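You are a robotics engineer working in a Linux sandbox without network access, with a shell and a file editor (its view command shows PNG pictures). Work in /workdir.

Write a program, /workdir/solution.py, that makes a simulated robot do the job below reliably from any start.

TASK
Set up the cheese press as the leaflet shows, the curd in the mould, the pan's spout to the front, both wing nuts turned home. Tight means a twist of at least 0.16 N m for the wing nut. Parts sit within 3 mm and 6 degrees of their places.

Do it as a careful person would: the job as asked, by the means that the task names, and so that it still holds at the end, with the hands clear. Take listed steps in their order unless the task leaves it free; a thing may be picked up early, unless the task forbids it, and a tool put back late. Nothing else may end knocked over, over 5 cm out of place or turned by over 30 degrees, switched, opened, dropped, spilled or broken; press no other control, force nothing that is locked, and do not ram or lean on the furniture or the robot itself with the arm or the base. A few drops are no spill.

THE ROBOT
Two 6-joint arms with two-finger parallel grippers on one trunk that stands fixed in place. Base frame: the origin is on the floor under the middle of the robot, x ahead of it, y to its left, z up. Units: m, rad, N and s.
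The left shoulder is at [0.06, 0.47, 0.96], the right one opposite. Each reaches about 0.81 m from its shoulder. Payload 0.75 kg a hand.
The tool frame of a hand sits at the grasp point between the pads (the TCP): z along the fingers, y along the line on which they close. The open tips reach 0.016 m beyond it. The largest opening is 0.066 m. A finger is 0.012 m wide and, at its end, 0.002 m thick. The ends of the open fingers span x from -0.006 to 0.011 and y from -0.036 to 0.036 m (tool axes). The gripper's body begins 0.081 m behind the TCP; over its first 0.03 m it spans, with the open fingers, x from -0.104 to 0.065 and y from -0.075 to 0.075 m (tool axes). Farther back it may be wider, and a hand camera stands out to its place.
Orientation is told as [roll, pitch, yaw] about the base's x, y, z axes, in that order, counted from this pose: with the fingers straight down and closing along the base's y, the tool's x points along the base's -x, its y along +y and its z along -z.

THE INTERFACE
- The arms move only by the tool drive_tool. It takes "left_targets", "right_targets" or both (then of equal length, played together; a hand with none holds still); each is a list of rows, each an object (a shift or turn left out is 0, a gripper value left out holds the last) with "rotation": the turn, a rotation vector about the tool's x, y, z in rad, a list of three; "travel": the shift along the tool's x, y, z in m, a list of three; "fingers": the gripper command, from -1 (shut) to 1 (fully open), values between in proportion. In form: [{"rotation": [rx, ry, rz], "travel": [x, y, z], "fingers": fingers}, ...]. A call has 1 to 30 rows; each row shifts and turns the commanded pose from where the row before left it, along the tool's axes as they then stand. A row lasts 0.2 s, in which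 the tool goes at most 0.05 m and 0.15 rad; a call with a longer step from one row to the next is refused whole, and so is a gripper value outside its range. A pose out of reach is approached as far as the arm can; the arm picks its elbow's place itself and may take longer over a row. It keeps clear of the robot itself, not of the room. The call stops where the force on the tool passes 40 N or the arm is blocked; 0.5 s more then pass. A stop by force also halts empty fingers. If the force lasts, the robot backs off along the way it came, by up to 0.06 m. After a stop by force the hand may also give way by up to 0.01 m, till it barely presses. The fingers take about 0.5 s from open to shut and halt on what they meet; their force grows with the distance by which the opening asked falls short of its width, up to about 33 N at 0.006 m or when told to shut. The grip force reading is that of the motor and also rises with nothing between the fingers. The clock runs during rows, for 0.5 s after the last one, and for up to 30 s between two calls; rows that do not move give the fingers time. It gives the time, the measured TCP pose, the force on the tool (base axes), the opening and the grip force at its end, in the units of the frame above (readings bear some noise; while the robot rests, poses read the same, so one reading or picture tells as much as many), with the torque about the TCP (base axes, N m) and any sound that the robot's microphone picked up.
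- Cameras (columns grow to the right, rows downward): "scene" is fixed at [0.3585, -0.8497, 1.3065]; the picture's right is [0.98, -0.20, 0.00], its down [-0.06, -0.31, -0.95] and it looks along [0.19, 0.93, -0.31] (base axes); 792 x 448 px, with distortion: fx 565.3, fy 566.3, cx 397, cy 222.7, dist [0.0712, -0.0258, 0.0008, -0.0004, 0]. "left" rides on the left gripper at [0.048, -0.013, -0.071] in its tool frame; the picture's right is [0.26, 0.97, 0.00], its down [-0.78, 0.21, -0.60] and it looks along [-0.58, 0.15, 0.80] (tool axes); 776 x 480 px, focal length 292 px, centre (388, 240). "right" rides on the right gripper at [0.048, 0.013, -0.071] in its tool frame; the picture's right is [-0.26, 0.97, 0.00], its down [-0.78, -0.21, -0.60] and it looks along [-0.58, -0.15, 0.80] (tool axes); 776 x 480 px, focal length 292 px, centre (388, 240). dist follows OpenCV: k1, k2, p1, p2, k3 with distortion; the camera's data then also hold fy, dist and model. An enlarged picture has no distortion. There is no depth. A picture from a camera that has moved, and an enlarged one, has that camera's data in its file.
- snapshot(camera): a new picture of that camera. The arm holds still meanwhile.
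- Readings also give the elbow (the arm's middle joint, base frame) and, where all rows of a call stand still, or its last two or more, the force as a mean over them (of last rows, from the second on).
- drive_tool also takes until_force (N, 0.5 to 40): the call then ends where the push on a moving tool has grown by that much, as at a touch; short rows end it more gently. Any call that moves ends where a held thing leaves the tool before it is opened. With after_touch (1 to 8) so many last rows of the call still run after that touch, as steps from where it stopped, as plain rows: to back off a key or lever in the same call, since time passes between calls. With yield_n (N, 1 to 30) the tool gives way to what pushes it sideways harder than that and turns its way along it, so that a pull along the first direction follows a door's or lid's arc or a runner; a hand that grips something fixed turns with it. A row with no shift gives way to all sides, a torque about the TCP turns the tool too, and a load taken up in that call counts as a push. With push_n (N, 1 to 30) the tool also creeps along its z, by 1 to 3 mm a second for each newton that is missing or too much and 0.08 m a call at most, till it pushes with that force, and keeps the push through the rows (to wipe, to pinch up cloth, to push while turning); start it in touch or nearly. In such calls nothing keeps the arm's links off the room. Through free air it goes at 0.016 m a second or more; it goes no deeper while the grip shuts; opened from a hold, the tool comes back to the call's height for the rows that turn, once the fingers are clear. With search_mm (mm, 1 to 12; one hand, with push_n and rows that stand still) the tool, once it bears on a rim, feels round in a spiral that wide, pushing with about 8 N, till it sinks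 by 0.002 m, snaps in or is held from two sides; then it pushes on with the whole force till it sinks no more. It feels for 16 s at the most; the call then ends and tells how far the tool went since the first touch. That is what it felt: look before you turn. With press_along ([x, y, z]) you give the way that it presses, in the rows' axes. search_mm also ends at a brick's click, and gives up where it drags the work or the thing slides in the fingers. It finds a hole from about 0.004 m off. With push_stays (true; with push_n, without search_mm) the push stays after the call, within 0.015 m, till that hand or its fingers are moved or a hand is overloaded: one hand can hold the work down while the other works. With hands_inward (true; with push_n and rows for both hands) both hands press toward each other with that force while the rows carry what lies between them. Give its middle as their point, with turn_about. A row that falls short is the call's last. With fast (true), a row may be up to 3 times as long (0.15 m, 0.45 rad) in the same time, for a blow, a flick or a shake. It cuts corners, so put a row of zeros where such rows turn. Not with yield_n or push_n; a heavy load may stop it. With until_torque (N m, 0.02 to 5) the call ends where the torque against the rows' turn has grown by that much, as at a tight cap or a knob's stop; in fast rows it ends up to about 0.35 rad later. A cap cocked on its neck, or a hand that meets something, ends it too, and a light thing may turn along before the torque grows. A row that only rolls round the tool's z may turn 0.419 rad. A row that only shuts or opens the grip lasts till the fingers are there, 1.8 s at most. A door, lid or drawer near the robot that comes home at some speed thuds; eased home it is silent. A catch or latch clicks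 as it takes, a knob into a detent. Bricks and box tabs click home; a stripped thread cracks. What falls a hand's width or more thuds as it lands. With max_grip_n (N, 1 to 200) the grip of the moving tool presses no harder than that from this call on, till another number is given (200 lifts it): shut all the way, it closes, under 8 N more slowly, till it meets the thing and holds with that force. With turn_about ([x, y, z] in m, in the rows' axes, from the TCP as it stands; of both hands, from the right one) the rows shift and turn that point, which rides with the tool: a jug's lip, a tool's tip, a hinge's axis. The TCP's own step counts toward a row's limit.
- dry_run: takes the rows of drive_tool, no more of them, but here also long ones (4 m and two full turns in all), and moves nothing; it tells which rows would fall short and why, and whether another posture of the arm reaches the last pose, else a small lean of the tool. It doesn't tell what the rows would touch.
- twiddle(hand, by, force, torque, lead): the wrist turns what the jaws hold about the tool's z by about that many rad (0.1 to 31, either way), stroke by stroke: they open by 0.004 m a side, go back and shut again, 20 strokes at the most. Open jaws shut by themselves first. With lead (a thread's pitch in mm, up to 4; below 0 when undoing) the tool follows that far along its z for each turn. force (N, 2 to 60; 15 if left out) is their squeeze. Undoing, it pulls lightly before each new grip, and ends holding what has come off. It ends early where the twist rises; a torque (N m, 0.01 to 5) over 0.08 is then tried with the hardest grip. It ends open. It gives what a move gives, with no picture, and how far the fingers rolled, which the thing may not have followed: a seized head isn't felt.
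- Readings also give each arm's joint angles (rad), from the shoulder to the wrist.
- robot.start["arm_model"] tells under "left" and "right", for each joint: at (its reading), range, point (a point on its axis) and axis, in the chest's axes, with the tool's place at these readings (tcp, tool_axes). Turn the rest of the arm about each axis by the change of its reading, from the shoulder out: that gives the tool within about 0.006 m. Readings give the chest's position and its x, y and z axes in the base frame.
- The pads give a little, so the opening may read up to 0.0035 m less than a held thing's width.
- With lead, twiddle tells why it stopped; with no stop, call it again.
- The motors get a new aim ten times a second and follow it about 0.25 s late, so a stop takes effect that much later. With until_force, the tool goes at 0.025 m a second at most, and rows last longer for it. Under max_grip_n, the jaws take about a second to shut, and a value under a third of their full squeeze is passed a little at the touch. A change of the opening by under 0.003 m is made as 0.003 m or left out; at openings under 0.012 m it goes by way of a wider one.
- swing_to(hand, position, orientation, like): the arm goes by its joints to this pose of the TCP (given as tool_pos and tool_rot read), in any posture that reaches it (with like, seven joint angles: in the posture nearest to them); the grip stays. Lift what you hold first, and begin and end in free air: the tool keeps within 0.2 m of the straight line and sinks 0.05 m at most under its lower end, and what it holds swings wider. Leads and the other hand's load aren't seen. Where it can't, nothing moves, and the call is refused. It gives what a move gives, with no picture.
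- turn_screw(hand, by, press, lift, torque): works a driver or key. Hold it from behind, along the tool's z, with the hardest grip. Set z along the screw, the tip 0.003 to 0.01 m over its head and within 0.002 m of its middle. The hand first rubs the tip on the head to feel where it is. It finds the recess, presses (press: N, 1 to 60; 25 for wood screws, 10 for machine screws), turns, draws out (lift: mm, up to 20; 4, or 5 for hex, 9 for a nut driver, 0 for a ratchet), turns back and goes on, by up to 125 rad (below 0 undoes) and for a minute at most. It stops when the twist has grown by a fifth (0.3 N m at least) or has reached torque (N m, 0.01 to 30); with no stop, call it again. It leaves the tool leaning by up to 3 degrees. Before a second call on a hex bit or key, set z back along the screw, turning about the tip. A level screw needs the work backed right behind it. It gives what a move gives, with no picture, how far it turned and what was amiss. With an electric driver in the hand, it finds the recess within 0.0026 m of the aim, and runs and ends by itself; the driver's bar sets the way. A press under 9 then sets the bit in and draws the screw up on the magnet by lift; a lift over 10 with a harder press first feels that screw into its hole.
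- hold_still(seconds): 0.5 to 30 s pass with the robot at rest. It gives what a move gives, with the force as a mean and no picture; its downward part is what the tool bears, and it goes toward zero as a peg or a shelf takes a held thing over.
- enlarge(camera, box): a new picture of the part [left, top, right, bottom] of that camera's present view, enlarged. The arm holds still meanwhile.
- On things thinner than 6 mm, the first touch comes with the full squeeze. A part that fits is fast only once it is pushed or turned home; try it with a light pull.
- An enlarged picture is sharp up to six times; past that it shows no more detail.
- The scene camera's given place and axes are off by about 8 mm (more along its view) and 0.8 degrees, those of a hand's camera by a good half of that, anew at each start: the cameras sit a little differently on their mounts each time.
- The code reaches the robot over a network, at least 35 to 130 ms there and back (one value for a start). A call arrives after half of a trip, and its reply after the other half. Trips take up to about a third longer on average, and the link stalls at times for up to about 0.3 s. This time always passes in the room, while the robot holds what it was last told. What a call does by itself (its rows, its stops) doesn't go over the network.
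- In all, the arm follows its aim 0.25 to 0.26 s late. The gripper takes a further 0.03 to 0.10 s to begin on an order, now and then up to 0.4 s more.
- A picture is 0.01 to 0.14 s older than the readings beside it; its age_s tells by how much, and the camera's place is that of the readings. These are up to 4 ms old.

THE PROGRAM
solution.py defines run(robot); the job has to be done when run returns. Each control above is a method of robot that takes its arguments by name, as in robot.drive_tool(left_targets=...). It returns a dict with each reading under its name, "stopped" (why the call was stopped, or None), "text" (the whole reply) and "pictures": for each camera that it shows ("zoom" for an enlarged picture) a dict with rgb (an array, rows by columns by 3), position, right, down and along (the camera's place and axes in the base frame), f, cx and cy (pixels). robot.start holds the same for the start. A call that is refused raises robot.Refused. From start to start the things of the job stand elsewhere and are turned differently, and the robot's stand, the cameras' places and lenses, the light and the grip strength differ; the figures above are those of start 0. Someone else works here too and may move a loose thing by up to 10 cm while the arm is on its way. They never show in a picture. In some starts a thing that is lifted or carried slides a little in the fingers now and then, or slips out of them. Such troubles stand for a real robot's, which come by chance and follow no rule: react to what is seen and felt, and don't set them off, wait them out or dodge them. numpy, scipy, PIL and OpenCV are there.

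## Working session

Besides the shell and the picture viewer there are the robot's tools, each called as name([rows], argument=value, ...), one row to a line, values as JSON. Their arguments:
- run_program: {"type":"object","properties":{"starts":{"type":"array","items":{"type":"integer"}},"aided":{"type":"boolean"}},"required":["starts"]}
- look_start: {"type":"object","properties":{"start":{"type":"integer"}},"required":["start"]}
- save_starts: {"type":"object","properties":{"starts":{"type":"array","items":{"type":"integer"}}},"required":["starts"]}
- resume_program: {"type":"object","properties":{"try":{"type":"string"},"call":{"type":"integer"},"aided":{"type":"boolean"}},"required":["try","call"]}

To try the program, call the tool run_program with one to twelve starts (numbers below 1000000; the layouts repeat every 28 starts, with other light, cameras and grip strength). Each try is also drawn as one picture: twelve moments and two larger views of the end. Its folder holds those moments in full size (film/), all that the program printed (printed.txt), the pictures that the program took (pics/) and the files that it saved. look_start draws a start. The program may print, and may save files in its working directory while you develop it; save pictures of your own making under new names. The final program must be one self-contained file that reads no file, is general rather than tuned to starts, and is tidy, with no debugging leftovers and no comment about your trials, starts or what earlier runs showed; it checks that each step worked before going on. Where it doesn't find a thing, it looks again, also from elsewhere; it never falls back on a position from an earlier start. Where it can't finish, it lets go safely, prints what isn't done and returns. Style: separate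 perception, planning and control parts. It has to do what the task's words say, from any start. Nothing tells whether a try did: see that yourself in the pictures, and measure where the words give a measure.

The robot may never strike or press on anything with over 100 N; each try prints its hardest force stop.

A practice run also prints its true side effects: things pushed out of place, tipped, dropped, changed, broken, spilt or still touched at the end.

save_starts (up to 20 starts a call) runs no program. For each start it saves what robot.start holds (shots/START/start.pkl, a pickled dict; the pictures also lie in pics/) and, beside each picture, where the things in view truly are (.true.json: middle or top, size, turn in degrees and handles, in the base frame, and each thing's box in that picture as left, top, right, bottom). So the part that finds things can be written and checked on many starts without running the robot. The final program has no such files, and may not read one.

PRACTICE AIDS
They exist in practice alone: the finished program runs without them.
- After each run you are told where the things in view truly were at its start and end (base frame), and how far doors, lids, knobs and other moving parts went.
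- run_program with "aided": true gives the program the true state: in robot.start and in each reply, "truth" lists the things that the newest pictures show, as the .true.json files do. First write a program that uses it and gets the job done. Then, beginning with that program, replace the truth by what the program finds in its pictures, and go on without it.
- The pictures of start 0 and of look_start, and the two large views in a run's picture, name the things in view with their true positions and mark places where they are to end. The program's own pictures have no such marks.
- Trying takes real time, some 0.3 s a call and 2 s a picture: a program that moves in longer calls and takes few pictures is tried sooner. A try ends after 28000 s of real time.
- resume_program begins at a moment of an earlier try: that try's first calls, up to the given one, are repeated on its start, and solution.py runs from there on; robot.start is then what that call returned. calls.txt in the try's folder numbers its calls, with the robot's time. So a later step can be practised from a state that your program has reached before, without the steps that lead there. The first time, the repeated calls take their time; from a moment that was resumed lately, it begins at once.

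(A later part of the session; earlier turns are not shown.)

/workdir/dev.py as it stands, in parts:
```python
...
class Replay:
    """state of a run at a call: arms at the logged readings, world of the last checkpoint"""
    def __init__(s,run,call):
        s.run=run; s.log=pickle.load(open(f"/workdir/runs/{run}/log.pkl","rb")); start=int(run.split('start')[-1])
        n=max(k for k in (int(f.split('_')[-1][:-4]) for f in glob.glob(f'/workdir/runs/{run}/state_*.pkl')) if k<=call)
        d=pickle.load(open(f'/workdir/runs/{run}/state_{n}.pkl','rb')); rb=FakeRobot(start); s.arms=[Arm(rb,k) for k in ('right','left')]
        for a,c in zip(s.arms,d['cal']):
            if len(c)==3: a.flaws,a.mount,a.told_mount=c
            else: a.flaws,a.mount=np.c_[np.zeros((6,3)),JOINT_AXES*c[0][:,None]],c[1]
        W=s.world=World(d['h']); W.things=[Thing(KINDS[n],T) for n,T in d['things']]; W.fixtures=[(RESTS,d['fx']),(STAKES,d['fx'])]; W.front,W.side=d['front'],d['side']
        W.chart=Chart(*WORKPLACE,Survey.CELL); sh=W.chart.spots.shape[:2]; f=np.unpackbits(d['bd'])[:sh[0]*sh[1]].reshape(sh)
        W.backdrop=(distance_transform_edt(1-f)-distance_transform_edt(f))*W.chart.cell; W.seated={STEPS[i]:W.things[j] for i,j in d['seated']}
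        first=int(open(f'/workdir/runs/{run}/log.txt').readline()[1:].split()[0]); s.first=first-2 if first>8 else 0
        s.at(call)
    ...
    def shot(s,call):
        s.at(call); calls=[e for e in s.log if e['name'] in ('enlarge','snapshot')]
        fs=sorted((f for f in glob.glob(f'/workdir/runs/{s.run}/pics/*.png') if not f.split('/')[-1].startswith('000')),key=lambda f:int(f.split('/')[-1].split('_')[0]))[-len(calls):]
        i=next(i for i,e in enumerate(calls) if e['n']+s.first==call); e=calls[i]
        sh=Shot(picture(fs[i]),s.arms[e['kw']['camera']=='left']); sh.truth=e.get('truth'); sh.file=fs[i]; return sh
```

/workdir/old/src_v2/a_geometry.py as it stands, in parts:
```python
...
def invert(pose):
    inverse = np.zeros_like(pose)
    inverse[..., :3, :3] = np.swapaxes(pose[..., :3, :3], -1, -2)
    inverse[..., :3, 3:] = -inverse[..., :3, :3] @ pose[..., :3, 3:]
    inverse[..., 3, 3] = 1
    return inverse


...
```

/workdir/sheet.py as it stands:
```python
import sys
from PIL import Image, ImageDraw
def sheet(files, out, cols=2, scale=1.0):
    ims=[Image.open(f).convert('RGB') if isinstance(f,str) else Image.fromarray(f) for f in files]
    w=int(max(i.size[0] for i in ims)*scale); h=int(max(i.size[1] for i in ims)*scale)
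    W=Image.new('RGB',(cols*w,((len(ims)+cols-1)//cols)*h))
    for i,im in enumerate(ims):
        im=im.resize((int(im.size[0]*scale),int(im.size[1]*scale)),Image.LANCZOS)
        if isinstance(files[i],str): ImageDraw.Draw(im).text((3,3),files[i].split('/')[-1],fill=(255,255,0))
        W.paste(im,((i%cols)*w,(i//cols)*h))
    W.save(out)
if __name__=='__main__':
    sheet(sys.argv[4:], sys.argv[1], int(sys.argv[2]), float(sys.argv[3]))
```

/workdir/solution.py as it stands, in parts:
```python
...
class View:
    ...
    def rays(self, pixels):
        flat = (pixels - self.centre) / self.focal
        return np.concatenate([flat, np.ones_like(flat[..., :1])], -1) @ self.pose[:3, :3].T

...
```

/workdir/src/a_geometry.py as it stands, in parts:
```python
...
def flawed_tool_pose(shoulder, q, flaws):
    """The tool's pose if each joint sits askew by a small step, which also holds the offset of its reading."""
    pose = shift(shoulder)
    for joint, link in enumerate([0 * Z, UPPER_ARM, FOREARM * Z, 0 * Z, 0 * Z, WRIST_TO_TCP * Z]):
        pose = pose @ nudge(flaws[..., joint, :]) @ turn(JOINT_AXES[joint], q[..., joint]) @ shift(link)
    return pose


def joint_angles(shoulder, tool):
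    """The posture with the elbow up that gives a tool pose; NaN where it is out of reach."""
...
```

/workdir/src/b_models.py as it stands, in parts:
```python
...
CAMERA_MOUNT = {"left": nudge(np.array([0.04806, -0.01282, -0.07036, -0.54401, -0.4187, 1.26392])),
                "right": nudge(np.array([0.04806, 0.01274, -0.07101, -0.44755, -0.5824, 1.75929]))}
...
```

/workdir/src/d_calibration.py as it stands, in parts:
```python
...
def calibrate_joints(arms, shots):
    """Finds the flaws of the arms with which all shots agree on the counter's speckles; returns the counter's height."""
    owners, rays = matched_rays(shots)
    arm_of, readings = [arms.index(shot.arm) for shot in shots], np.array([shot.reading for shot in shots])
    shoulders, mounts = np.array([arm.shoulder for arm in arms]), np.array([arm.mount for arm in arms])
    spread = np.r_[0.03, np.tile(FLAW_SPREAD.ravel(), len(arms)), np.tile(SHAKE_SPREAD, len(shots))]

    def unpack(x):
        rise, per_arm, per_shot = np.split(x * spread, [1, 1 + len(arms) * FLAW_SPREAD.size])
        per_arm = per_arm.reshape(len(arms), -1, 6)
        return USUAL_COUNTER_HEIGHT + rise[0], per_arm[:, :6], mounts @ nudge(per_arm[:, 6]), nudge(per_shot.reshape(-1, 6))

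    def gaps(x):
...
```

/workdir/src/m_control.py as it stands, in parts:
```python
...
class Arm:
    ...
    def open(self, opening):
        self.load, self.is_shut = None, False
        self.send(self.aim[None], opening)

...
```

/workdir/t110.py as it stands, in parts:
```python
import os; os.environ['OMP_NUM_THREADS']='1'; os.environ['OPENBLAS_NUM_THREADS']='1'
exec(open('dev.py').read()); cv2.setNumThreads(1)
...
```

```bash
cd /workdir && cat dev.py && cat > t111.py <<'EOF'
import os; os.environ['OMP_NUM_THREADS']='1'; os.environ['OPENBLAS_NUM_THREADS']='1'
exec(open('dev.py').read()); cv2.setNumThreads(1)
import types,time
class A: pass
class S:
    def calibrate(self): pass
def load(run):
    return pickle.load(open(f'/tmp/v_035_start{run}.pkl','rb'))
def fit(D):
    global matched_rays
    arms=[]
    for k in range(2):
        a=A(); a.shoulder=D['shoulders'][k]; a.mount=D['m0'][k]; a.told_mount=D['told_mount'][k]; arms.append(a)
    shots=[]
    for t in D['told']:
        s=S(); shots.append(s)
    own=D['own']
    for s,t,k in zip(shots,D['told'],own):
        s.arm=arms[k]; s.reading=joint_angles(s.arm.shoulder,t@invert(s.arm.told_mount))
    matched_rays=lambda s:(D['owners'],D['rays'])
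    h=calibrate_joints(arms,shots)
    return [(a.flaws,a.mount,a.told_mount) for a in arms],h
def cam(D,model,k,told):
    f,m,tm=model[k]
    return flawed_tool_pose(D['shoulders'][k],joint_angles(D['shoulders'][k],told@invert(tm)),f)@m
def hit(p,rays,h):
    w=rays@p[:3,:3].T
    return p[:2,3]+w[:,:2]*(h-p[2,3])/w[:,2:]
def judge(D,model,h):
    out=[]
    for c,k,told,pairs in D['later']:
        p=cam(D,model,k,told); g=[]
        for i,a,b in pairs:
            g.append(hit(p,a,h)-hit(cam(D,model,D['own'][i],D['told'][i]),b,h))
        g=np.concatenate(g); out.append(np.median(norm(g,axis=1))*1e3)
    return np.array(out)
Ds={}
for run in (28,30,33,35,37,42,44,52):
    D=load(run); 
    # owner arm of each survey shot
    R=Replay(f'035_start{run}',60); calls=[e['n'] for e in R.log if e['name'] in('snapshot','enlarge')][:16]
    D['own']=[R.arms.index(R.shot(c).arm) for c in calls]; D['sides']=[a.side for a in R.arms]
    Ds[run]=D
pickle.dump(Ds,open('/tmp/Ds.pkl','wb'))
for run,D in Ds.items():
    old=[(f,m,CAMERA_MOUNT[s]) for (f,m),s in zip(D['old'],D['sides'])]
    a=judge(D,old,D['oldh']); t=time.time(); m,h=fit(D); b=judge(D,m,h)
    print(run,len(a),'old %.2f %.2f %.2f'%(np.median(a),np.percentile(a,90),a.max()),' new %.2f %.2f %.2f'%(np.median(b),np.percentile(b,90),b.max()),'h %.4f %.4f'%(D['oldh'],h),'%.1fs'%(time.time()-t),flush=True)
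EOF
python3 t111.py
```

```text
import json, glob, pickle, os, sys, time
from PIL import Image
for _f in sorted(glob.glob('/workdir/src/[a-z]_*.py')): exec(compile(open(_f).read(), _f, 'exec'))
np.set_printoptions(precision=2,suppress=True,linewidth=200)
from sheet import sheet
def picture(f):
    c=json.load(open(f.replace('.png','.json')))
    c={k:(np.array(v) if isinstance(v,list) else v) for k,v in c.items()}
    c['rgb']=np.array(Image.open(f).convert('RGB')); return c
def rawpose(c):
    T=shift(c['position']); u,s,vt=np.linalg.svd(np.stack([c['right'],c['down'],c['along']],1)); T[:3,:3]=u@vt; return T
def draw(view,bodies,scale=1,crop=None,step=None,col=(255,0,255),others=()):
    im=cv2.resize(view.rgb,None,fx=scale,fy=scale,interpolation=cv2.INTER_CUBIC)
    for i,(s,T) in enumerate(bodies):
        P,_=visible_edges(view,s,T,[b for j,b in enumerate(bodies) if j!=i]+list(others),step or s.radius/30)
        for u in (view.project(P)[0]+.5)*scale-.5: cv2.circle(im,(int(u[0]*16),int(u[1]*16)),12,col,-1,cv2.LINE_AA,4)
    if crop is not None:
        x0,y0,x1,y1=(np.array(crop)*scale).astype(int); im=im[max(0,y0):y1,max(0,x0):x1]
    return im
def measure(make,par,views,poses,spread,reaches=(2,1,.6,.4,.4,.4),fixed=(),sig=3.0,tool_fit=True):
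    """fit shape parameters (mm) and one pose per view"""
    par=dict(par); names=[k for k in par if k not in fixed]; poses=[p.copy() for p in poses]; p0=dict(par); tot=np.zeros((len(views),6))
    for reach in reaches:
        rows=[];nv=len(views)
        for i,v in enumerate(views):
            s=(make(i,**par)); T=poses[i]; eye=carry(invert(T),v.eye); step=s.radius/50
            P,D=s.edges(eye,step); Pw=carry(T,P); m=v.shows(Pw,[(s,T)]); piv=shift(carry(T,s.centre))
            tr=trace_edges(v,Pw[m],D[m]@T[:3,:3].T,piv,reach*MM)
            G=np.zeros((m.sum(),len(names)+6*nv)); G[:,len(names)+6*i:len(names)+6*i+6]=tr.gain
            for j,k in enumerate(names):
                for e in (1e-3,-1e-3,1e-4):
                    P2=make(i,**{**par,k:par[k]+e}).edges(eye,step)[0]
                    if P2.shape==P.shape and abs(P2-P).max()<1e-4: G[:,j]=(((P2-P)[m]@T[:3,:3].T)*tr.gain[:,:3]).sum(1)/e; break
                else: print('no jac',k)
            tr.gain=G; rows.append(vars(tr).values())
        tr=EdgeTrace(*joined(rows)); sp=np.r_[[sig]*len(names),np.tile(spread,nv)]; st=np.zeros(len(sp))
        cur=np.r_[[par[k]-p0[k] for k in names],tot.ravel()]
        for tol in (3,2.5,2,1.5,1.2):
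            o,t=matched_edges(tr,st,tol); W=tr.gain.T*t*.3
            H=W@tr.gain+np.diag(sp**-2.); st=np.linalg.solve(H,W@o-cur/sp**2)
        for j,k in enumerate(names): par[k]+=st[j]
        for i in range(nv):
            piv=shift(carry(poses[i],make(i,**par).centre)); d=st[len(names)+6*i:][:6]; tot[i]+=d; poses[i]=piv@nudge(d)@invert(piv)@poses[i]
    sd=np.sqrt(np.diag(np.linalg.inv(H)))
    print(' '.join(f'{k}={par[k]:.2f}({sd[j]:.2f})' for j,k in enumerate(names)),'support %.2f'%t.mean())
    return par,poses
class FakeRobot:
    def __init__(s,start): s.start=pickle.load(open(f'/workdir/shots/{start%28}/start.pkl','rb'))
def truth_of(start): return json.load(open(f'/workdir/shots/{start%28}/pics/000_scene.true.json'))['things']
def load_survey(run,n=16,cal=True):
    start=int(run.split('start')[-1]); rb=FakeRobot(start); arms={s:Arm(rb,s) for s in ('right','left')}
    fs=[f for f in sorted(glob.glob(f'/workdir/runs/{run}/pics/*.png')) if not f.split('/')[-1].startswith('000') and f[:-4].endswith(('left','right'))][:n]
    shots=[Shot(picture(f),arms[f[:-4].split('_')[-1]]) for f in fs]
    cf=f'/workdir/runs/{run}/cal.pkl'; h=None
    if cal:
        if not os.path.exists(cf):
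            for a in arms.values(): calibrate_camera(a,[s for s in shots if s.arm is a])
            for s in shots: s.calibrate()
            h=calibrate_joints(list(arms.values()),shots)[0]
            pickle.dump((h,{k:(a.offsets,a.mount) for k,a in arms.items()}),open(cf,'wb'))
        h,c=pickle.load(open(cf,'rb'))
        for k,a in arms.items(): a.flaws,a.mount=np.c_[np.zeros((6,3)),JOINT_AXES*c[k][0][:,None]],c[k][1]
        for s in shots: s.calibrate()
    return arms,shots,h
def true_pose(t,height=None):
    """pose with origin at the foot, for upright things"""
    return shift([*t['centre'][:2],t['foot_top_z'][0]])@turn(Z,t['yaw']*DEG)
def measure_shared(make,par,groups,spread,reaches=(2,1,.6,.4,.4,.4),fixed=(),sig=3.0,jit=(3e-4,3e-4,3e-4,1e-3,1e-3,1e-3)):
    """groups: [(views,pose)]; one pose for each group"""
    par=dict(par); names=[k for k in par if k not in fixed]; poses=[g[1].copy() for g in groups]; p0=dict(par); nv=len(groups); tot=np.zeros((nv,6))
    for reach in reaches:
        rows=[]; s=make(**par); step=s.radius/40
        for i,(views,_) in enumerate(groups):
          for v in views:
            T=poses[i]; eye=carry(invert(T),v.eye)
            P,D=s.edges(eye,step); Pw=carry(T,P); m=v.shows(Pw,[(s,T)]); piv=shift(carry(T,s.centre))
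            if m.sum()<10: continue
            tr=trace_edges(v,Pw[m],D[m]@T[:3,:3].T,piv,reach*MM)
            G=np.zeros((m.sum(),len(names)+6*nv)); G[:,len(names)+6*i:len(names)+6*i+6]=tr.gain
            for j,k in enumerate(names):
                for e in (1e-3,-1e-3,1e-4):
                    P2=make(**{**par,k:par[k]+e}).edges(eye,step)[0]
                    if P2.shape==P.shape and abs(P2-P).max()<1e-4: G[:,j]=(((P2-P)[m]@T[:3,:3].T)*tr.gain[:,:3]).sum(1)/e; break
            tr.gain=G; rows.append(vars(tr).values())
        tr=EdgeTrace(*joined(rows)); sp=np.r_[[sig]*len(names),np.tile(spread,nv)]; st=np.zeros(len(sp))
        cur=np.r_[[par[k]-p0[k] for k in names],tot.ravel()]
        for tol in (3,2.5,2,1.5,1.2):
            o,t=matched_edges(tr,st,tol); W=tr.gain.T*t*.3
            H=W@tr.gain+np.diag(sp**-2.); st=np.linalg.solve(H,W@o-cur/sp**2)
        for j,k in enumerate(names): par[k]+=st[j]
        for i in range(nv):
            piv=shift(carry(poses[i],s.centre)); d=st[len(names)+6*i:][:6]; tot[i]+=d; poses[i]=piv@nudge(d)@invert(piv)@poses[i]
    sd=np.sqrt(np.diag(np.linalg.inv(H)))
    print(' '.join(f'{k}={par[k]:.2f}({sd[j]:.2f})' for j,k in enumerate(names)),'support %.2f'%t.mean())
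    return par,poses
KIND={'press base':'base','drip pan':'pan','draining grid':'grid','cheese mould':'mould','wrapped curd':'curd','follower disc':'follower','pusher block':'pusher','pressure bar':'bar','press spring':'spring','spring washer':'washer','wing nut':'nut','press parts board':'board','dairy board':'board'}
def survey_run(s): return ('010' if s<6 else '013' if s<17 else '019')+'_start%d'%s
def all_truth(s):
    T={}
    for c in ('scene','left','right'):
        f=f'/workdir/shots/{s%28}/pics/000_{c}.true.json'
        if os.path.exists(f):
            for t in json.load(open(f))['things']:
                if t['name'] in KIND: T[(t['name'],tuple(t['centre']))]=t
    return list(T.values())
KINDS={k.name:k for k in (BASE,PAN,GRID,MOULD,CURD,FOLLOWER,PUSHER,BAR,SPRING,WASHER,NUT,BOARD)}
SHAPES={n:k.shape for n,k in KINDS.items()}

def load_world(s):
    h,things,fx,bd,fr,sd=pickle.load(open('/workdir/old/w%d.pkl'%s,'rb')); W=World(h); W.things=[Thing(KINDS[n],T) for n,T in things]
    W.fixtures=[(RESTS,fx),(STAKES,fx)]; W.backdrop=bd; W.front=fr; W.side=sd; W.chart=Chart(*WORKPLACE,Survey.CELL); return W
class Replay:
    """state of a run at a call: arms at the logged readings, world of the last checkpoint"""
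    def __init__(s,run,call):
        s.run=run; s.log=pickle.load(open(f"/workdir/runs/{run}/log.pkl","rb")); start=int(run.split('start')[-1])
        n=max(k for k in (int(f.split('_')[-1][:-4]) for f in glob.glob(f'/workdir/runs/{run}/state_*.pkl')) if k<=call)
        d=pickle.load(open(f'/workdir/runs/{run}/state_{n}.pkl','rb')); rb=FakeRobot(start); s.arms=[Arm(rb,k) for k in ('right','left')]
        for a,c in zip(s.arms,d['cal']):
            if len(c)==3: a.flaws,a.mount,a.told_mount=c
            else: a.flaws,a.mount=np.c_[np.zeros((6,3)),JOINT_AXES*c[0][:,None]],c[1]
        W=s.world=World(d['h']); W.things=[Thing(KINDS[n],T) for n,T in d['things']]; W.fixtures=[(RESTS,d['fx']),(STAKES,d['fx'])]; W.front,W.side=d['front'],d['side']
        W.chart=Chart(*WORKPLACE,Survey.CELL); sh=W.chart.spots.shape[:2]; f=np.unpackbits(d['bd'])[:sh[0]*sh[1]].reshape(sh)
        W.backdrop=(distance_transform_edt(1-f)-distance_transform_edt(f))*W.chart.cell; W.seated={STEPS[i]:W.things[j] for i,j in d['seated']}
        first=int(open(f'/workdir/runs/{run}/log.txt').readline()[1:].split()[0]); s.first=first-2 if first>8 else 0
        s.at(call)
    def at(s,call):
        for e in s.log:
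            if e['n']+s.first<=call and 'left_tool_pos' in e:
                for a in s.arms: a.note(e)
    def shot(s,call):
        s.at(call); calls=[e for e in s.log if e['name'] in ('enlarge','snapshot')]
        fs=sorted((f for f in glob.glob(f'/workdir/runs/{s.run}/pics/*.png') if not f.split('/')[-1].startswith('000')),key=lambda f:int(f.split('/')[-1].split('_')[0]))[-len(calls):]
        i=next(i for i,e in enumerate(calls) if e['n']+s.first==call); e=calls[i]
        sh=Shot(picture(fs[i]),s.arms[e['kw']['camera']=='left']); sh.truth=e.get('truth'); sh.file=fs[i]; return sh
28 30 old 0.51 0.91 1.03  new 0.49 1.04 1.52 h 0.9149 0.9139 1.7s
30 30 old 0.50 0.85 71.98  new 0.55 0.92 72.22 h 0.9159 0.9148 1.6s
33 30 old 0.63 0.93 1.21  new 0.60 0.80 0.96 h 0.9148 0.9138 1.4s
35 30 old 0.97 1.35 1.46  new 0.67 0.90 1.17 h 0.9136 0.9142 1.5s
37 30 old 1.34 1.93 2.08  new 0.92 1.54 1.74 h 0.9164 0.9148 1.4s
42 5 old 0.90 1.02 1.10  new 0.67 0.78 0.84 h 0.9150 0.9149 1.4s
44 20 old 0.73 1.07 1.21  new 0.55 0.79 1.01 h 0.9168 0.9160 1.5s
52 12 old 0.92 1.33 1.48  new 0.68 0.86 0.97 h 0.9152 0.9142 1.3s
```

```bash
cd /workdir && cat src/n_skills.py
```

```text
# ---- Skills -----------------------------------------------------------------------------

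class Lost(Trouble):
    """A thing is not where it was thought to be."""

    def __init__(self, thing):
        super().__init__(f"the {thing.kind.name} was lost from sight")
        self.thing = thing


class Worker:
    """Both arms and what they know."""

    LOOKOUTS = np.array([[0.29, 0.34, 0.75, 0.74, 1.63, 1.43], [0.7, -0.11, 1.35, 0.41, 1.23, 2.07],
                         [-0.31, 0.15, 1.0, 0.23, 1.41, 2.77], [-0.34, -0.53, 1.69, 0.67, 1.55, 1.22],
                         [0.75, -0.15, 1.2, 0, 1.95, 0], [1.14, -0.03, 1.29, -0.7, 1.4, -2.69],
                         [0.77, 0.13, 1.08, -0.45, 1.31, -2.56], [0.22, 0.3, 0.82, -0.93, 1.91, -2.85]])

    def __init__(self, robot):
        self.arms = [Arm(robot, "right"), Arm(robot, "left")]
        self.world, self.lost = None, []

    # Getting about

    def other(self, arm):
        return self.arms[1 - self.arms.index(arm)]

    def room(self, arm=None):
        """What is in the way of an arm: the other arm and all things but its own load."""
        others = [self.other(arm)] if arm else [holder for holder in self.arms if holder.load]
        return Room(self.world, self.arms, [arm.load.thing] if arm and arm.load else [],
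                    [body for other in others for body in other.bodies])

    def go(self, arm, goal):
        if np.isnan(goal).any():
            raise Trouble(f"the {arm.side} arm does not reach there")
        if abs(arm.q - goal).max() > 0.03:
            arm.go(plan_path(self.room(arm), arm, goal))

    def park(self, arm):
        self.go(arm, PARKED * arm.mirror)

    def travel(self, arm, goal, opening=None):
        """Clears the other arm away and goes to a posture, with the fingers as narrow as may be."""
        if not self.other(arm).load:
            self.park(self.other(arm))
        if opening and opening < arm.opening - 3 * MM:
            if self.room(arm).crowding(arm, arm.q, travel_probe(opening)) > 1:
                self.park(arm)
            arm.open(opening)
        self.go(arm, goal)
        if opening and opening > arm.opening + 3 * MM:
            arm.open(opening)

    def look_at(self, points, direction, distance):
        arm, posture = plan_view(self.room(), self.arms, points, direction, distance)
        self.travel(arm, posture, FULL_OPENING)
        return arm.close_up(points)

    # Finding things

    def look_round(self):
        """Pictures of the whole workplace from high above it."""
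        shots = []
        for arm in self.arms:
            for posture in self.LOOKOUTS * arm.mirror:
                if self.world and self.world.backdrop is not None:
                    self.travel(arm, posture, FULL_OPENING)
                else:
                    arm.go([posture])
                shots.append(arm.snapshot())
            arm.go([PARKED * arm.mirror])
        return shots

    def look_over(self, point):
        """Pictures of the surroundings of a point from three sides."""
        ring = [*point[:2], self.world.height + 0.04] + 0.1 * turn(Z, circle(8))[:, :3, 0]
        return [self.look_at(ring, np.array(direction), 0.24) for direction in ([-0.6, 0, 1], [0, -0.5, 1], [0, 0.5, 1])]

    def find(self, world, kind, survey, near=None):
        """A thing of a kind that a world lacks, or None; a doubtful find gets a close look."""
        for thing, support in search(world, survey, kind, near):
            if support < SURE and world.backdrop is not None:
                with contextlib.suppress(NoWay):
                    shots = [self.look_at(thing.corners, np.array([-0.4, side, 1]), 0.14) for side in (-0.4, 0.4)]
                    thing.pose, support = fit_pose(shots, *thing.body, doubt(5, 2, 5, 10), narrowing(8), others=world.bodies())
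            if support > SEEN + 0.05:
                return Thing(kind, levelled(thing.pose) if kind in (BASE, BOARD) else thing.pose)
        return None

    def add(self, kind, survey):
        """Adds one more thing to the world; if need be it looks round again."""
        world = self.world
        thing = self.find(world, kind, survey) or self.find(world, kind, Survey(self.look_round(), world.height))
        if not thing:
            raise Trouble(f"no {kind.name} to be seen")
        world.things.append(thing)

    def get_to_know(self):
        """Calibrates the arms and finds all things."""
        for arm in self.arms:
            arm.swing(np.r_[arm.q[0], arm.q[1] - 0.3, arm.q[2:4], 1.9, arm.q[5]])
        shots = self.look_round()
        for arm in self.arms:
            calibrate_camera(arm, [shot for shot in shots if shot.arm is arm])
        height = calibrate_joints(self.arms, shots)
        self.world, survey = World(height), Survey(shots, height)
        for kind in (BOARD, BOARD, BASE):
            self.add(kind, survey)
        self.world.chart_fixtures(survey)
        self.world.chart_counter(survey)
        for kind in (GRID, FOLLOWER, PAN, CURD, BAR, MOULD, NUT, NUT, PUSHER, WASHER, WASHER, SPRING, SPRING):
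            self.add(kind, survey)
        self.world.chart_counter(survey)

    def find_again(self, thing):
        """Looks for a loose thing near its last place, then everywhere; for the tall press only from high above."""
        world = self.world
        if thing.kind is BASE:
            if search_press(world, Survey(self.look_round(), world.height)):
                return
        else:
            for near in (thing.centre, None):
                shots = self.look_round() if near is None else self.look_over(near)
                found = self.find(world.without(thing), thing.kind, Survey(shots, world.height), near)
                if found:
                    thing.pose = found.pose
                    return
        raise Trouble(f"the {thing.kind.name} is nowhere to be seen")

    def find_front(self):
        """Turns the base's frame so that its lettered side is toward -y."""
        base, scores = self.world.base, {}
        for side in sorted((-1, 1), key=lambda side: side * base.pose[0, 1]):
            face = carry(base.pose, [(x, side * 0.081, 0.014) for x in np.linspace(-0.1, 0.1, 9)])
            with contextlib.suppress(NoWay):
                shot = self.look_at(np.r_[face, face + 0.03 * Z], side * base.pose[:3, 1] + 0.8 * Z, 0.2)
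                if not measure_press(self.world, [shot], doubt(4, 1, 0, 2), 8):
                    raise Lost(base)
                scores[side] = lettering(shot, base, side)
                if not 2.5 < scores[side] < 8:
                    break
        if not scores:
            raise NoWay("no place to look at the base from")
        side = max(scores, key=scores.get)
        if (side > 0) == (scores[side] > 2.5):
            base.pose = base.pose @ turn(Z, math.pi)

    # Taking and putting down

    def sight(self, arm, thing, spread, reach, earlier=()):
        """Measures a thing before the hand; a seated part goes with the whole press."""
        shots = [*earlier, arm.close_up(thing.corners, 1.6)]
        if thing in self.world.stack:
            if not measure_press(self.world, shots, doubt(1.5, 0.7, 0, 0.8), min(reach, 5)):
                raise Lost(self.world.base)
        elif not measure_thing(self.world, shots, thing, spread, reach):
            raise Lost(thing)

    def side_view(self, arm, thing, tool, opening):
        """A picture of a thing from beside a tool pose, if the hand gets there."""
        posture = plan_side_step(self.room(arm), arm, tool, opening)
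        if posture is not None:
            with contextlib.suppress(NoWay):
                self.travel(arm, posture, opening)
                return [arm.close_up(thing.corners, 1.6)]
        return []

    def grasp(self, thing, visit):
        """Grips a thing, unless it lies so differently that the plan has to be made anew.

        Finger tips that graze the ground stick to it, so they are lined up a little higher.
        """
        arm, grip, planned = visit.arm, visit.grip, thing.corners
        squared = HOME if visit.spot.giver else invert(thing.pose) @ visit.spot.pose

        def tool(back=0.0):
            return thing.pose @ squared @ grip.tool @ shift(-back * Z)

        earlier = self.side_view(arm, thing, tool(APPROACH), grip.opening) if thing.kind is SPRING else []
        self.travel(arm, arm.posture(tool(APPROACH)), grip.opening)
        self.sight(arm, thing, doubt(4, 1.5, 4, 8), 10, earlier)
        if norm(thing.corners - planned, axis=1).max() > 0.012:
            return False
        arm.glide(tool(0.018))
        self.sight(arm, thing, doubt(1, 0.7, 2, 3), 3)
        grazing = Room(self.world, [], [thing]).distance(carry(tool(), hand_probe(grip.opening).points)).min() < 2 * MM
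        arm.settle(shift(grazing * 2.5 * MM * Z) @ tool(), 1.2 * MM)
        if grazing:
            arm.glide(tool())
        if grazing or thing.kind is CURD:
            arm.shut(GENTLE_GRIP, rest=5)
        if thing.kind is not CURD:
            arm.shut()
        if not arm.grips(grip.width):
            self.let_go(arm, grip.opening)
            raise Lost(thing)
        turned, unturned = [shift(-carry(held, place_of(grip.tool))[1] * Y) @ held
                            for held in invert(arm.tool) @ thing.pose @ np.array([squared, HOME])]
        arm.load = Load(thing, turned, grip.width, *[] if np.allclose(squared, HOME) else [unturned, 1])
        return True

    def take(self, thing, visit):
        arm = visit.arm
        if self.grasp(thing, visit):
            giver = self.other(arm)
            if giver.load:
                self.let_go(giver, giver.load.width + FINGER_PLAY)
                self.park(giver)
            arm.glide(shift(visit.spot.rise * Z) @ arm.tool)
            self.check_load(arm)

    def check_load(self, arm, shot=None):
        """Measures how the held thing sits in the fingers; a spring can only be felt."""
        load, thing = arm.load, arm.load.thing
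        thing.pose = arm.tool @ load.pose
        if not arm.grips(load.width):
            raise Lost(thing)
        around = [part.body for part in self.world.stack if part is not thing]
        if thing.kind is not SPRING and not measure_load((shot or arm.close_up(thing.corners)).behind(*around), load):
            raise Lost(thing)
        thing.pose = arm.tool @ load.pose

    def let_go(self, arm, opening):
        arm.open(opening)
        arm.glide(arm.tool @ shift(-APPROACH * Z))

    def put_down(self, visit):
        arm, load = visit.arm, visit.arm.load
        thing, pose = load.thing, visit.spot.pose @ visit.grip.tool @ load.pose
        self.travel(arm, arm.posture(shift(visit.spot.rise * Z) @ pose @ invert(load.pose)))
        if thing not in self.lost:
            self.check_load(arm)
        arm.settle(shift(6 * MM * Z) @ pose @ invert(load.pose), 1.5 * MM)
        arm.glide(shift(-0.5 * MM * Z) @ pose @ invert(load.pose), 0.03)
        thing.pose = pose
        self.let_go(arm, visit.grip.opening)
        self.sight(arm, thing, doubt(3, 1, 4, 6), 8)

    def hand_over(self, giving, taking):
        giver, load = giving.arm, giving.arm.load
        giver.load = Load(load.thing, invert(giving.grip.tool), load.width)
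        self.travel(giver, giver.posture(giving.spot.pose @ giving.grip.tool))
        self.check_load(giver)
        self.take(load.thing, taking)

    def bring(self, thing, goals, rise=0.03):
        """Takes a thing, by way of other places if need be; returns the visit that puts it at a goal."""
        for _ in range(12):
            sunk = 0.5 * MM - Room(self.world, [], [thing]).distance(thing.corners).min()
            thing.pose = shift(np.clip(sunk, 0, 3 * MM) * Z) @ thing.pose
            try:
                visits = plan_transfer(self.world, self.arms, thing, goals, rise)
            except NoWay:
                for arm in self.arms:
                    if arm.load:
                        self.shed(arm)
                raise
            if not visits[0].arm.load:
                self.take(thing, visits[0])
            elif visits[0].spot in goals:
                return visits[0]
            elif visits[0].spot.giver:
                self.hand_over(*visits[:2])
            else:
                self.put_down(visits[0])
                rise = 0.03
        raise Trouble(f"the {thing.kind.name} could not be taken")

    def set_aside(self, thing, keep_out=()):
        spots = stagings(self.world, thing, keep_out)
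        self.put_down(self.bring(thing, [Spot(spot.pose, cost=spot.cost, final=True) for spot in spots[:300]]))

    def shed(self, arm):
        """Lays down a thing that is held too crookedly for any plan, and lets it tip into a pose of its own."""
        thing, held = arm.load.thing, shift(-place_of(arm.load.pose)) @ arm.load.pose
        spots = stagings(self.world, thing, rests=[*leaning(0, np.arange(-30, 61, 30) * DEG) @ held])
        goals = [Spot(shift(2 * MM * Z) @ spot.pose, cost=spot.cost, final=True) for spot in spots[:400]]
        self.put_down(plan_transfer(self.world, self.arms, thing, goals)[0])
        raise Lost(thing)

    # Moving the base

    def drag(self, pull):
        arm, world = pull.arm, self.world
        self.travel(arm, arm.posture(world.base.pose @ pull.grip @ shift(-APPROACH * Z)), ROD_OPENING)
        if not measure_press(world, [arm.snapshot()], doubt(4, 1, 0, 2), 8):
            raise Lost(world.base)
        arm.settle(world.base.pose @ pull.grip, 1.5 * MM)
        arm.shut()
        start = arm.tool
        arm.glide(shift(pull.travel + DRAG_LAG * unit(pull.travel)) @ start, 0.04)
        arm.relax()
        world.move_press(dragged(world.base.pose, pull.rod, (place_of(arm.tool) - place_of(start))[None] * [1, 1, 0])[0, -1])
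        self.let_go(arm, ROD_OPENING)
        if not measure_press(world, [arm.snapshot()], doubt(4, 1, 0, 5), 14):
            raise Lost(world.base)

    def place_base(self):
        """Clears the way and slides the base to where the arms can work on it."""
        world = self.world
        for _ in range(3):
            goal = plan_workplace(world, self.arms)
            if misplacement(world.base.pose, goal) < 0.012:
                return
            way = swept_by_base(world.base.pose, goal)
            for thing in world.things:
                if thing.kind not in (BASE, BOARD) and min(Placed(*body).distance(thing.corners).min() for body in way) < 0:
                    self.set_aside(thing, way)
            for _ in range(12):
                if misplacement(world.base.pose, goal) < 0.012:
                    return
                pull = plan_pull(world, self.arms, goal)
                if not pull:
                    break
                self.drag(pull)

    # Seating a part

    def look_into_press(self, *parts):
        """Measures the press and some of its parts from above."""
        world = self.world
        top = (parts or world.stack[-1:])[0].corners * [1, 1, 0] + max(other.corners[:, 2].max() for other in world.press[1:]) * Z
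        shot = self.look_at(np.r_[top, carry(world.base.pose, PLINTH.corners * [0.7, 0.7, 0] + 0.028 * Z)], Z, 0.24)
        if not measure_press(world, [shot], doubt(2, 0.7, 0, 1), 8):
            raise Lost(world.base)
        for part in parts:
            measure_thing(world, [shot], part, doubt(2.5, 0, 0, 0), 7, FAINT)
        return shot

    def slide(self, part, move, overshoot=0 * Z):
        """Grips a seated part and moves it on its seat."""
        visit = plan_transfer(self.world, self.arms, part, [Spot(move @ part.pose, 0, final=True)], 0)[0]
        arm, before = visit.arm, part.pose
        if self.grasp(part, visit):
            goal = move @ before @ invert(visit.spot.pose) @ arm.tool
            arm.glide(shift(overshoot) @ goal, 0.02)
            arm.settle(goal)
            self.let_go(arm, visit.grip.opening)
            part.pose = move @ before

    def align(self, step):
        """Sees to it that a seated part is in the middle of the press, with its spout or tab as on the leaflet."""
        world, part = self.world, self.world.seated[step]
        for _ in range(4):
            shot = self.look_into_press(part, *world.press[3:4])
            if part.kind.period:
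                part.pose = best_heading([shot], *part.body, circle(240), world.hiding([shot], [part]))
            seat = world.base.pose @ step.seat
            off = difference(seat, part.pose) * [1, 1, 0, 0, 0, part.kind.period > 0]
            if norm(off[:2]) < 2 * MM and abs(off[5]) < 3.5 * DEG:
                return
            if abs(off[5]) > 30 * DEG:
                break
            self.slide(part, seat @ invert(seat @ nudge(off)))
        del world.seated[step]
        raise Trouble(f"the {step.kind.name} does not sit right")

    def centre_curd(self):
        """Pushes the curd to the middle with the mould, which has a little play."""
        world = self.world
        curd, mould = world.part(CURD), world.part(MOULD)
        for _ in range(3):
            self.look_into_press(mould, curd)
            places = np.array([place_of(part.pose) for part in (world.base, mould, curd)]) * [1, 1, 0]
            if cdist(places, places).max() < 2.4 * MM:
                return
            off = places[2] - places[:2]
            self.slide(mould, shift(places[0] - places[1]), -6 * MM * unit(off.sum(0)) * (norm(off, axis=1).max() > 1.5 * MM))
            curd.pose = shift(-0.6 * off[0]) @ curd.pose

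    def fit(self, step):
        world, seat = self.world, step.place(self.world)
        for attempt in itertools.count():
            if step in world.seated:
                break
            if attempt == 4:
                raise Trouble(f"the {step.kind.name} keeps sliding in the fingers")
            thing = min((thing for thing in world.all(step.kind) if thing not in world.press),
                        key=lambda thing: norm(thing.centre - place_of(seat)) - any(
                            arm.load and arm.load.thing is thing for arm in self.arms))
            above = place_of(seat)[2] + (step.entry + 16 - step.height) * MM - thing.corners[:, 2].min()
            on_guide = norm((thing.centre - carry(seat, step.kind.shape.centre))[:2]) < 0.02
            rise = 0.03 if not on_guide else 0 if step.kind is BAR else max(0.03, above)
            Insertion(self, step, self.bring(thing, step.goals(seat), rise)).run()
        if step.kind in (PAN, GRID, PUSHER):
            self.align(step)
        elif step.kind is CURD:
            self.centre_curd()

    def turn_home(self, step):
        Turning(self, step).run()

    # Mishaps

    def recover(self):
        """Gets the hands free and finds what was lost."""
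        for arm in self.arms:
            thing = arm.load and arm.load.thing
            if thing and not arm.grips(arm.load.width):
                self.lost += [thing] * (thing not in self.lost)
                arm.open(arm.load.width + FINGER_PLAY)
            elif arm.is_shut and (not thing or thing in self.world.stack):
                arm.open(arm.opening + FINGER_PLAY if thing else FULL_OPENING)
            elif thing and self.lost:
                self.set_aside(thing)
        while self.lost:
            self.find_again(self.lost[-1])
            self.lost.pop()

    def persist(self, task, *arguments):
        """Does a task; after a mishap it sorts things out and tries again, as long as there is hope."""
        patience = 12
        while True:
            try:
                self.recover()
                return task(*arguments)
            except Trouble as trouble:
                if isinstance(trouble, Lost) and trouble.thing not in self.lost:
                    self.lost.append(trouble.thing)
                patience -= 2 if isinstance(trouble, (Lost, Stopped)) else 3
                if patience <= 0:
                    raise

    def withdraw(self):
        """Lays down what is still held and draws both arms back."""
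        self.lost = []
        for arm in self.arms:
            with contextlib.suppress(Trouble):
                self.recover()
                if arm.load:
                    self.persist(self.set_aside, arm.load.thing)
        for arm in self.arms:
            with contextlib.suppress(Trouble):
                if self.world and self.world.backdrop is not None:
                    self.park(arm)
```

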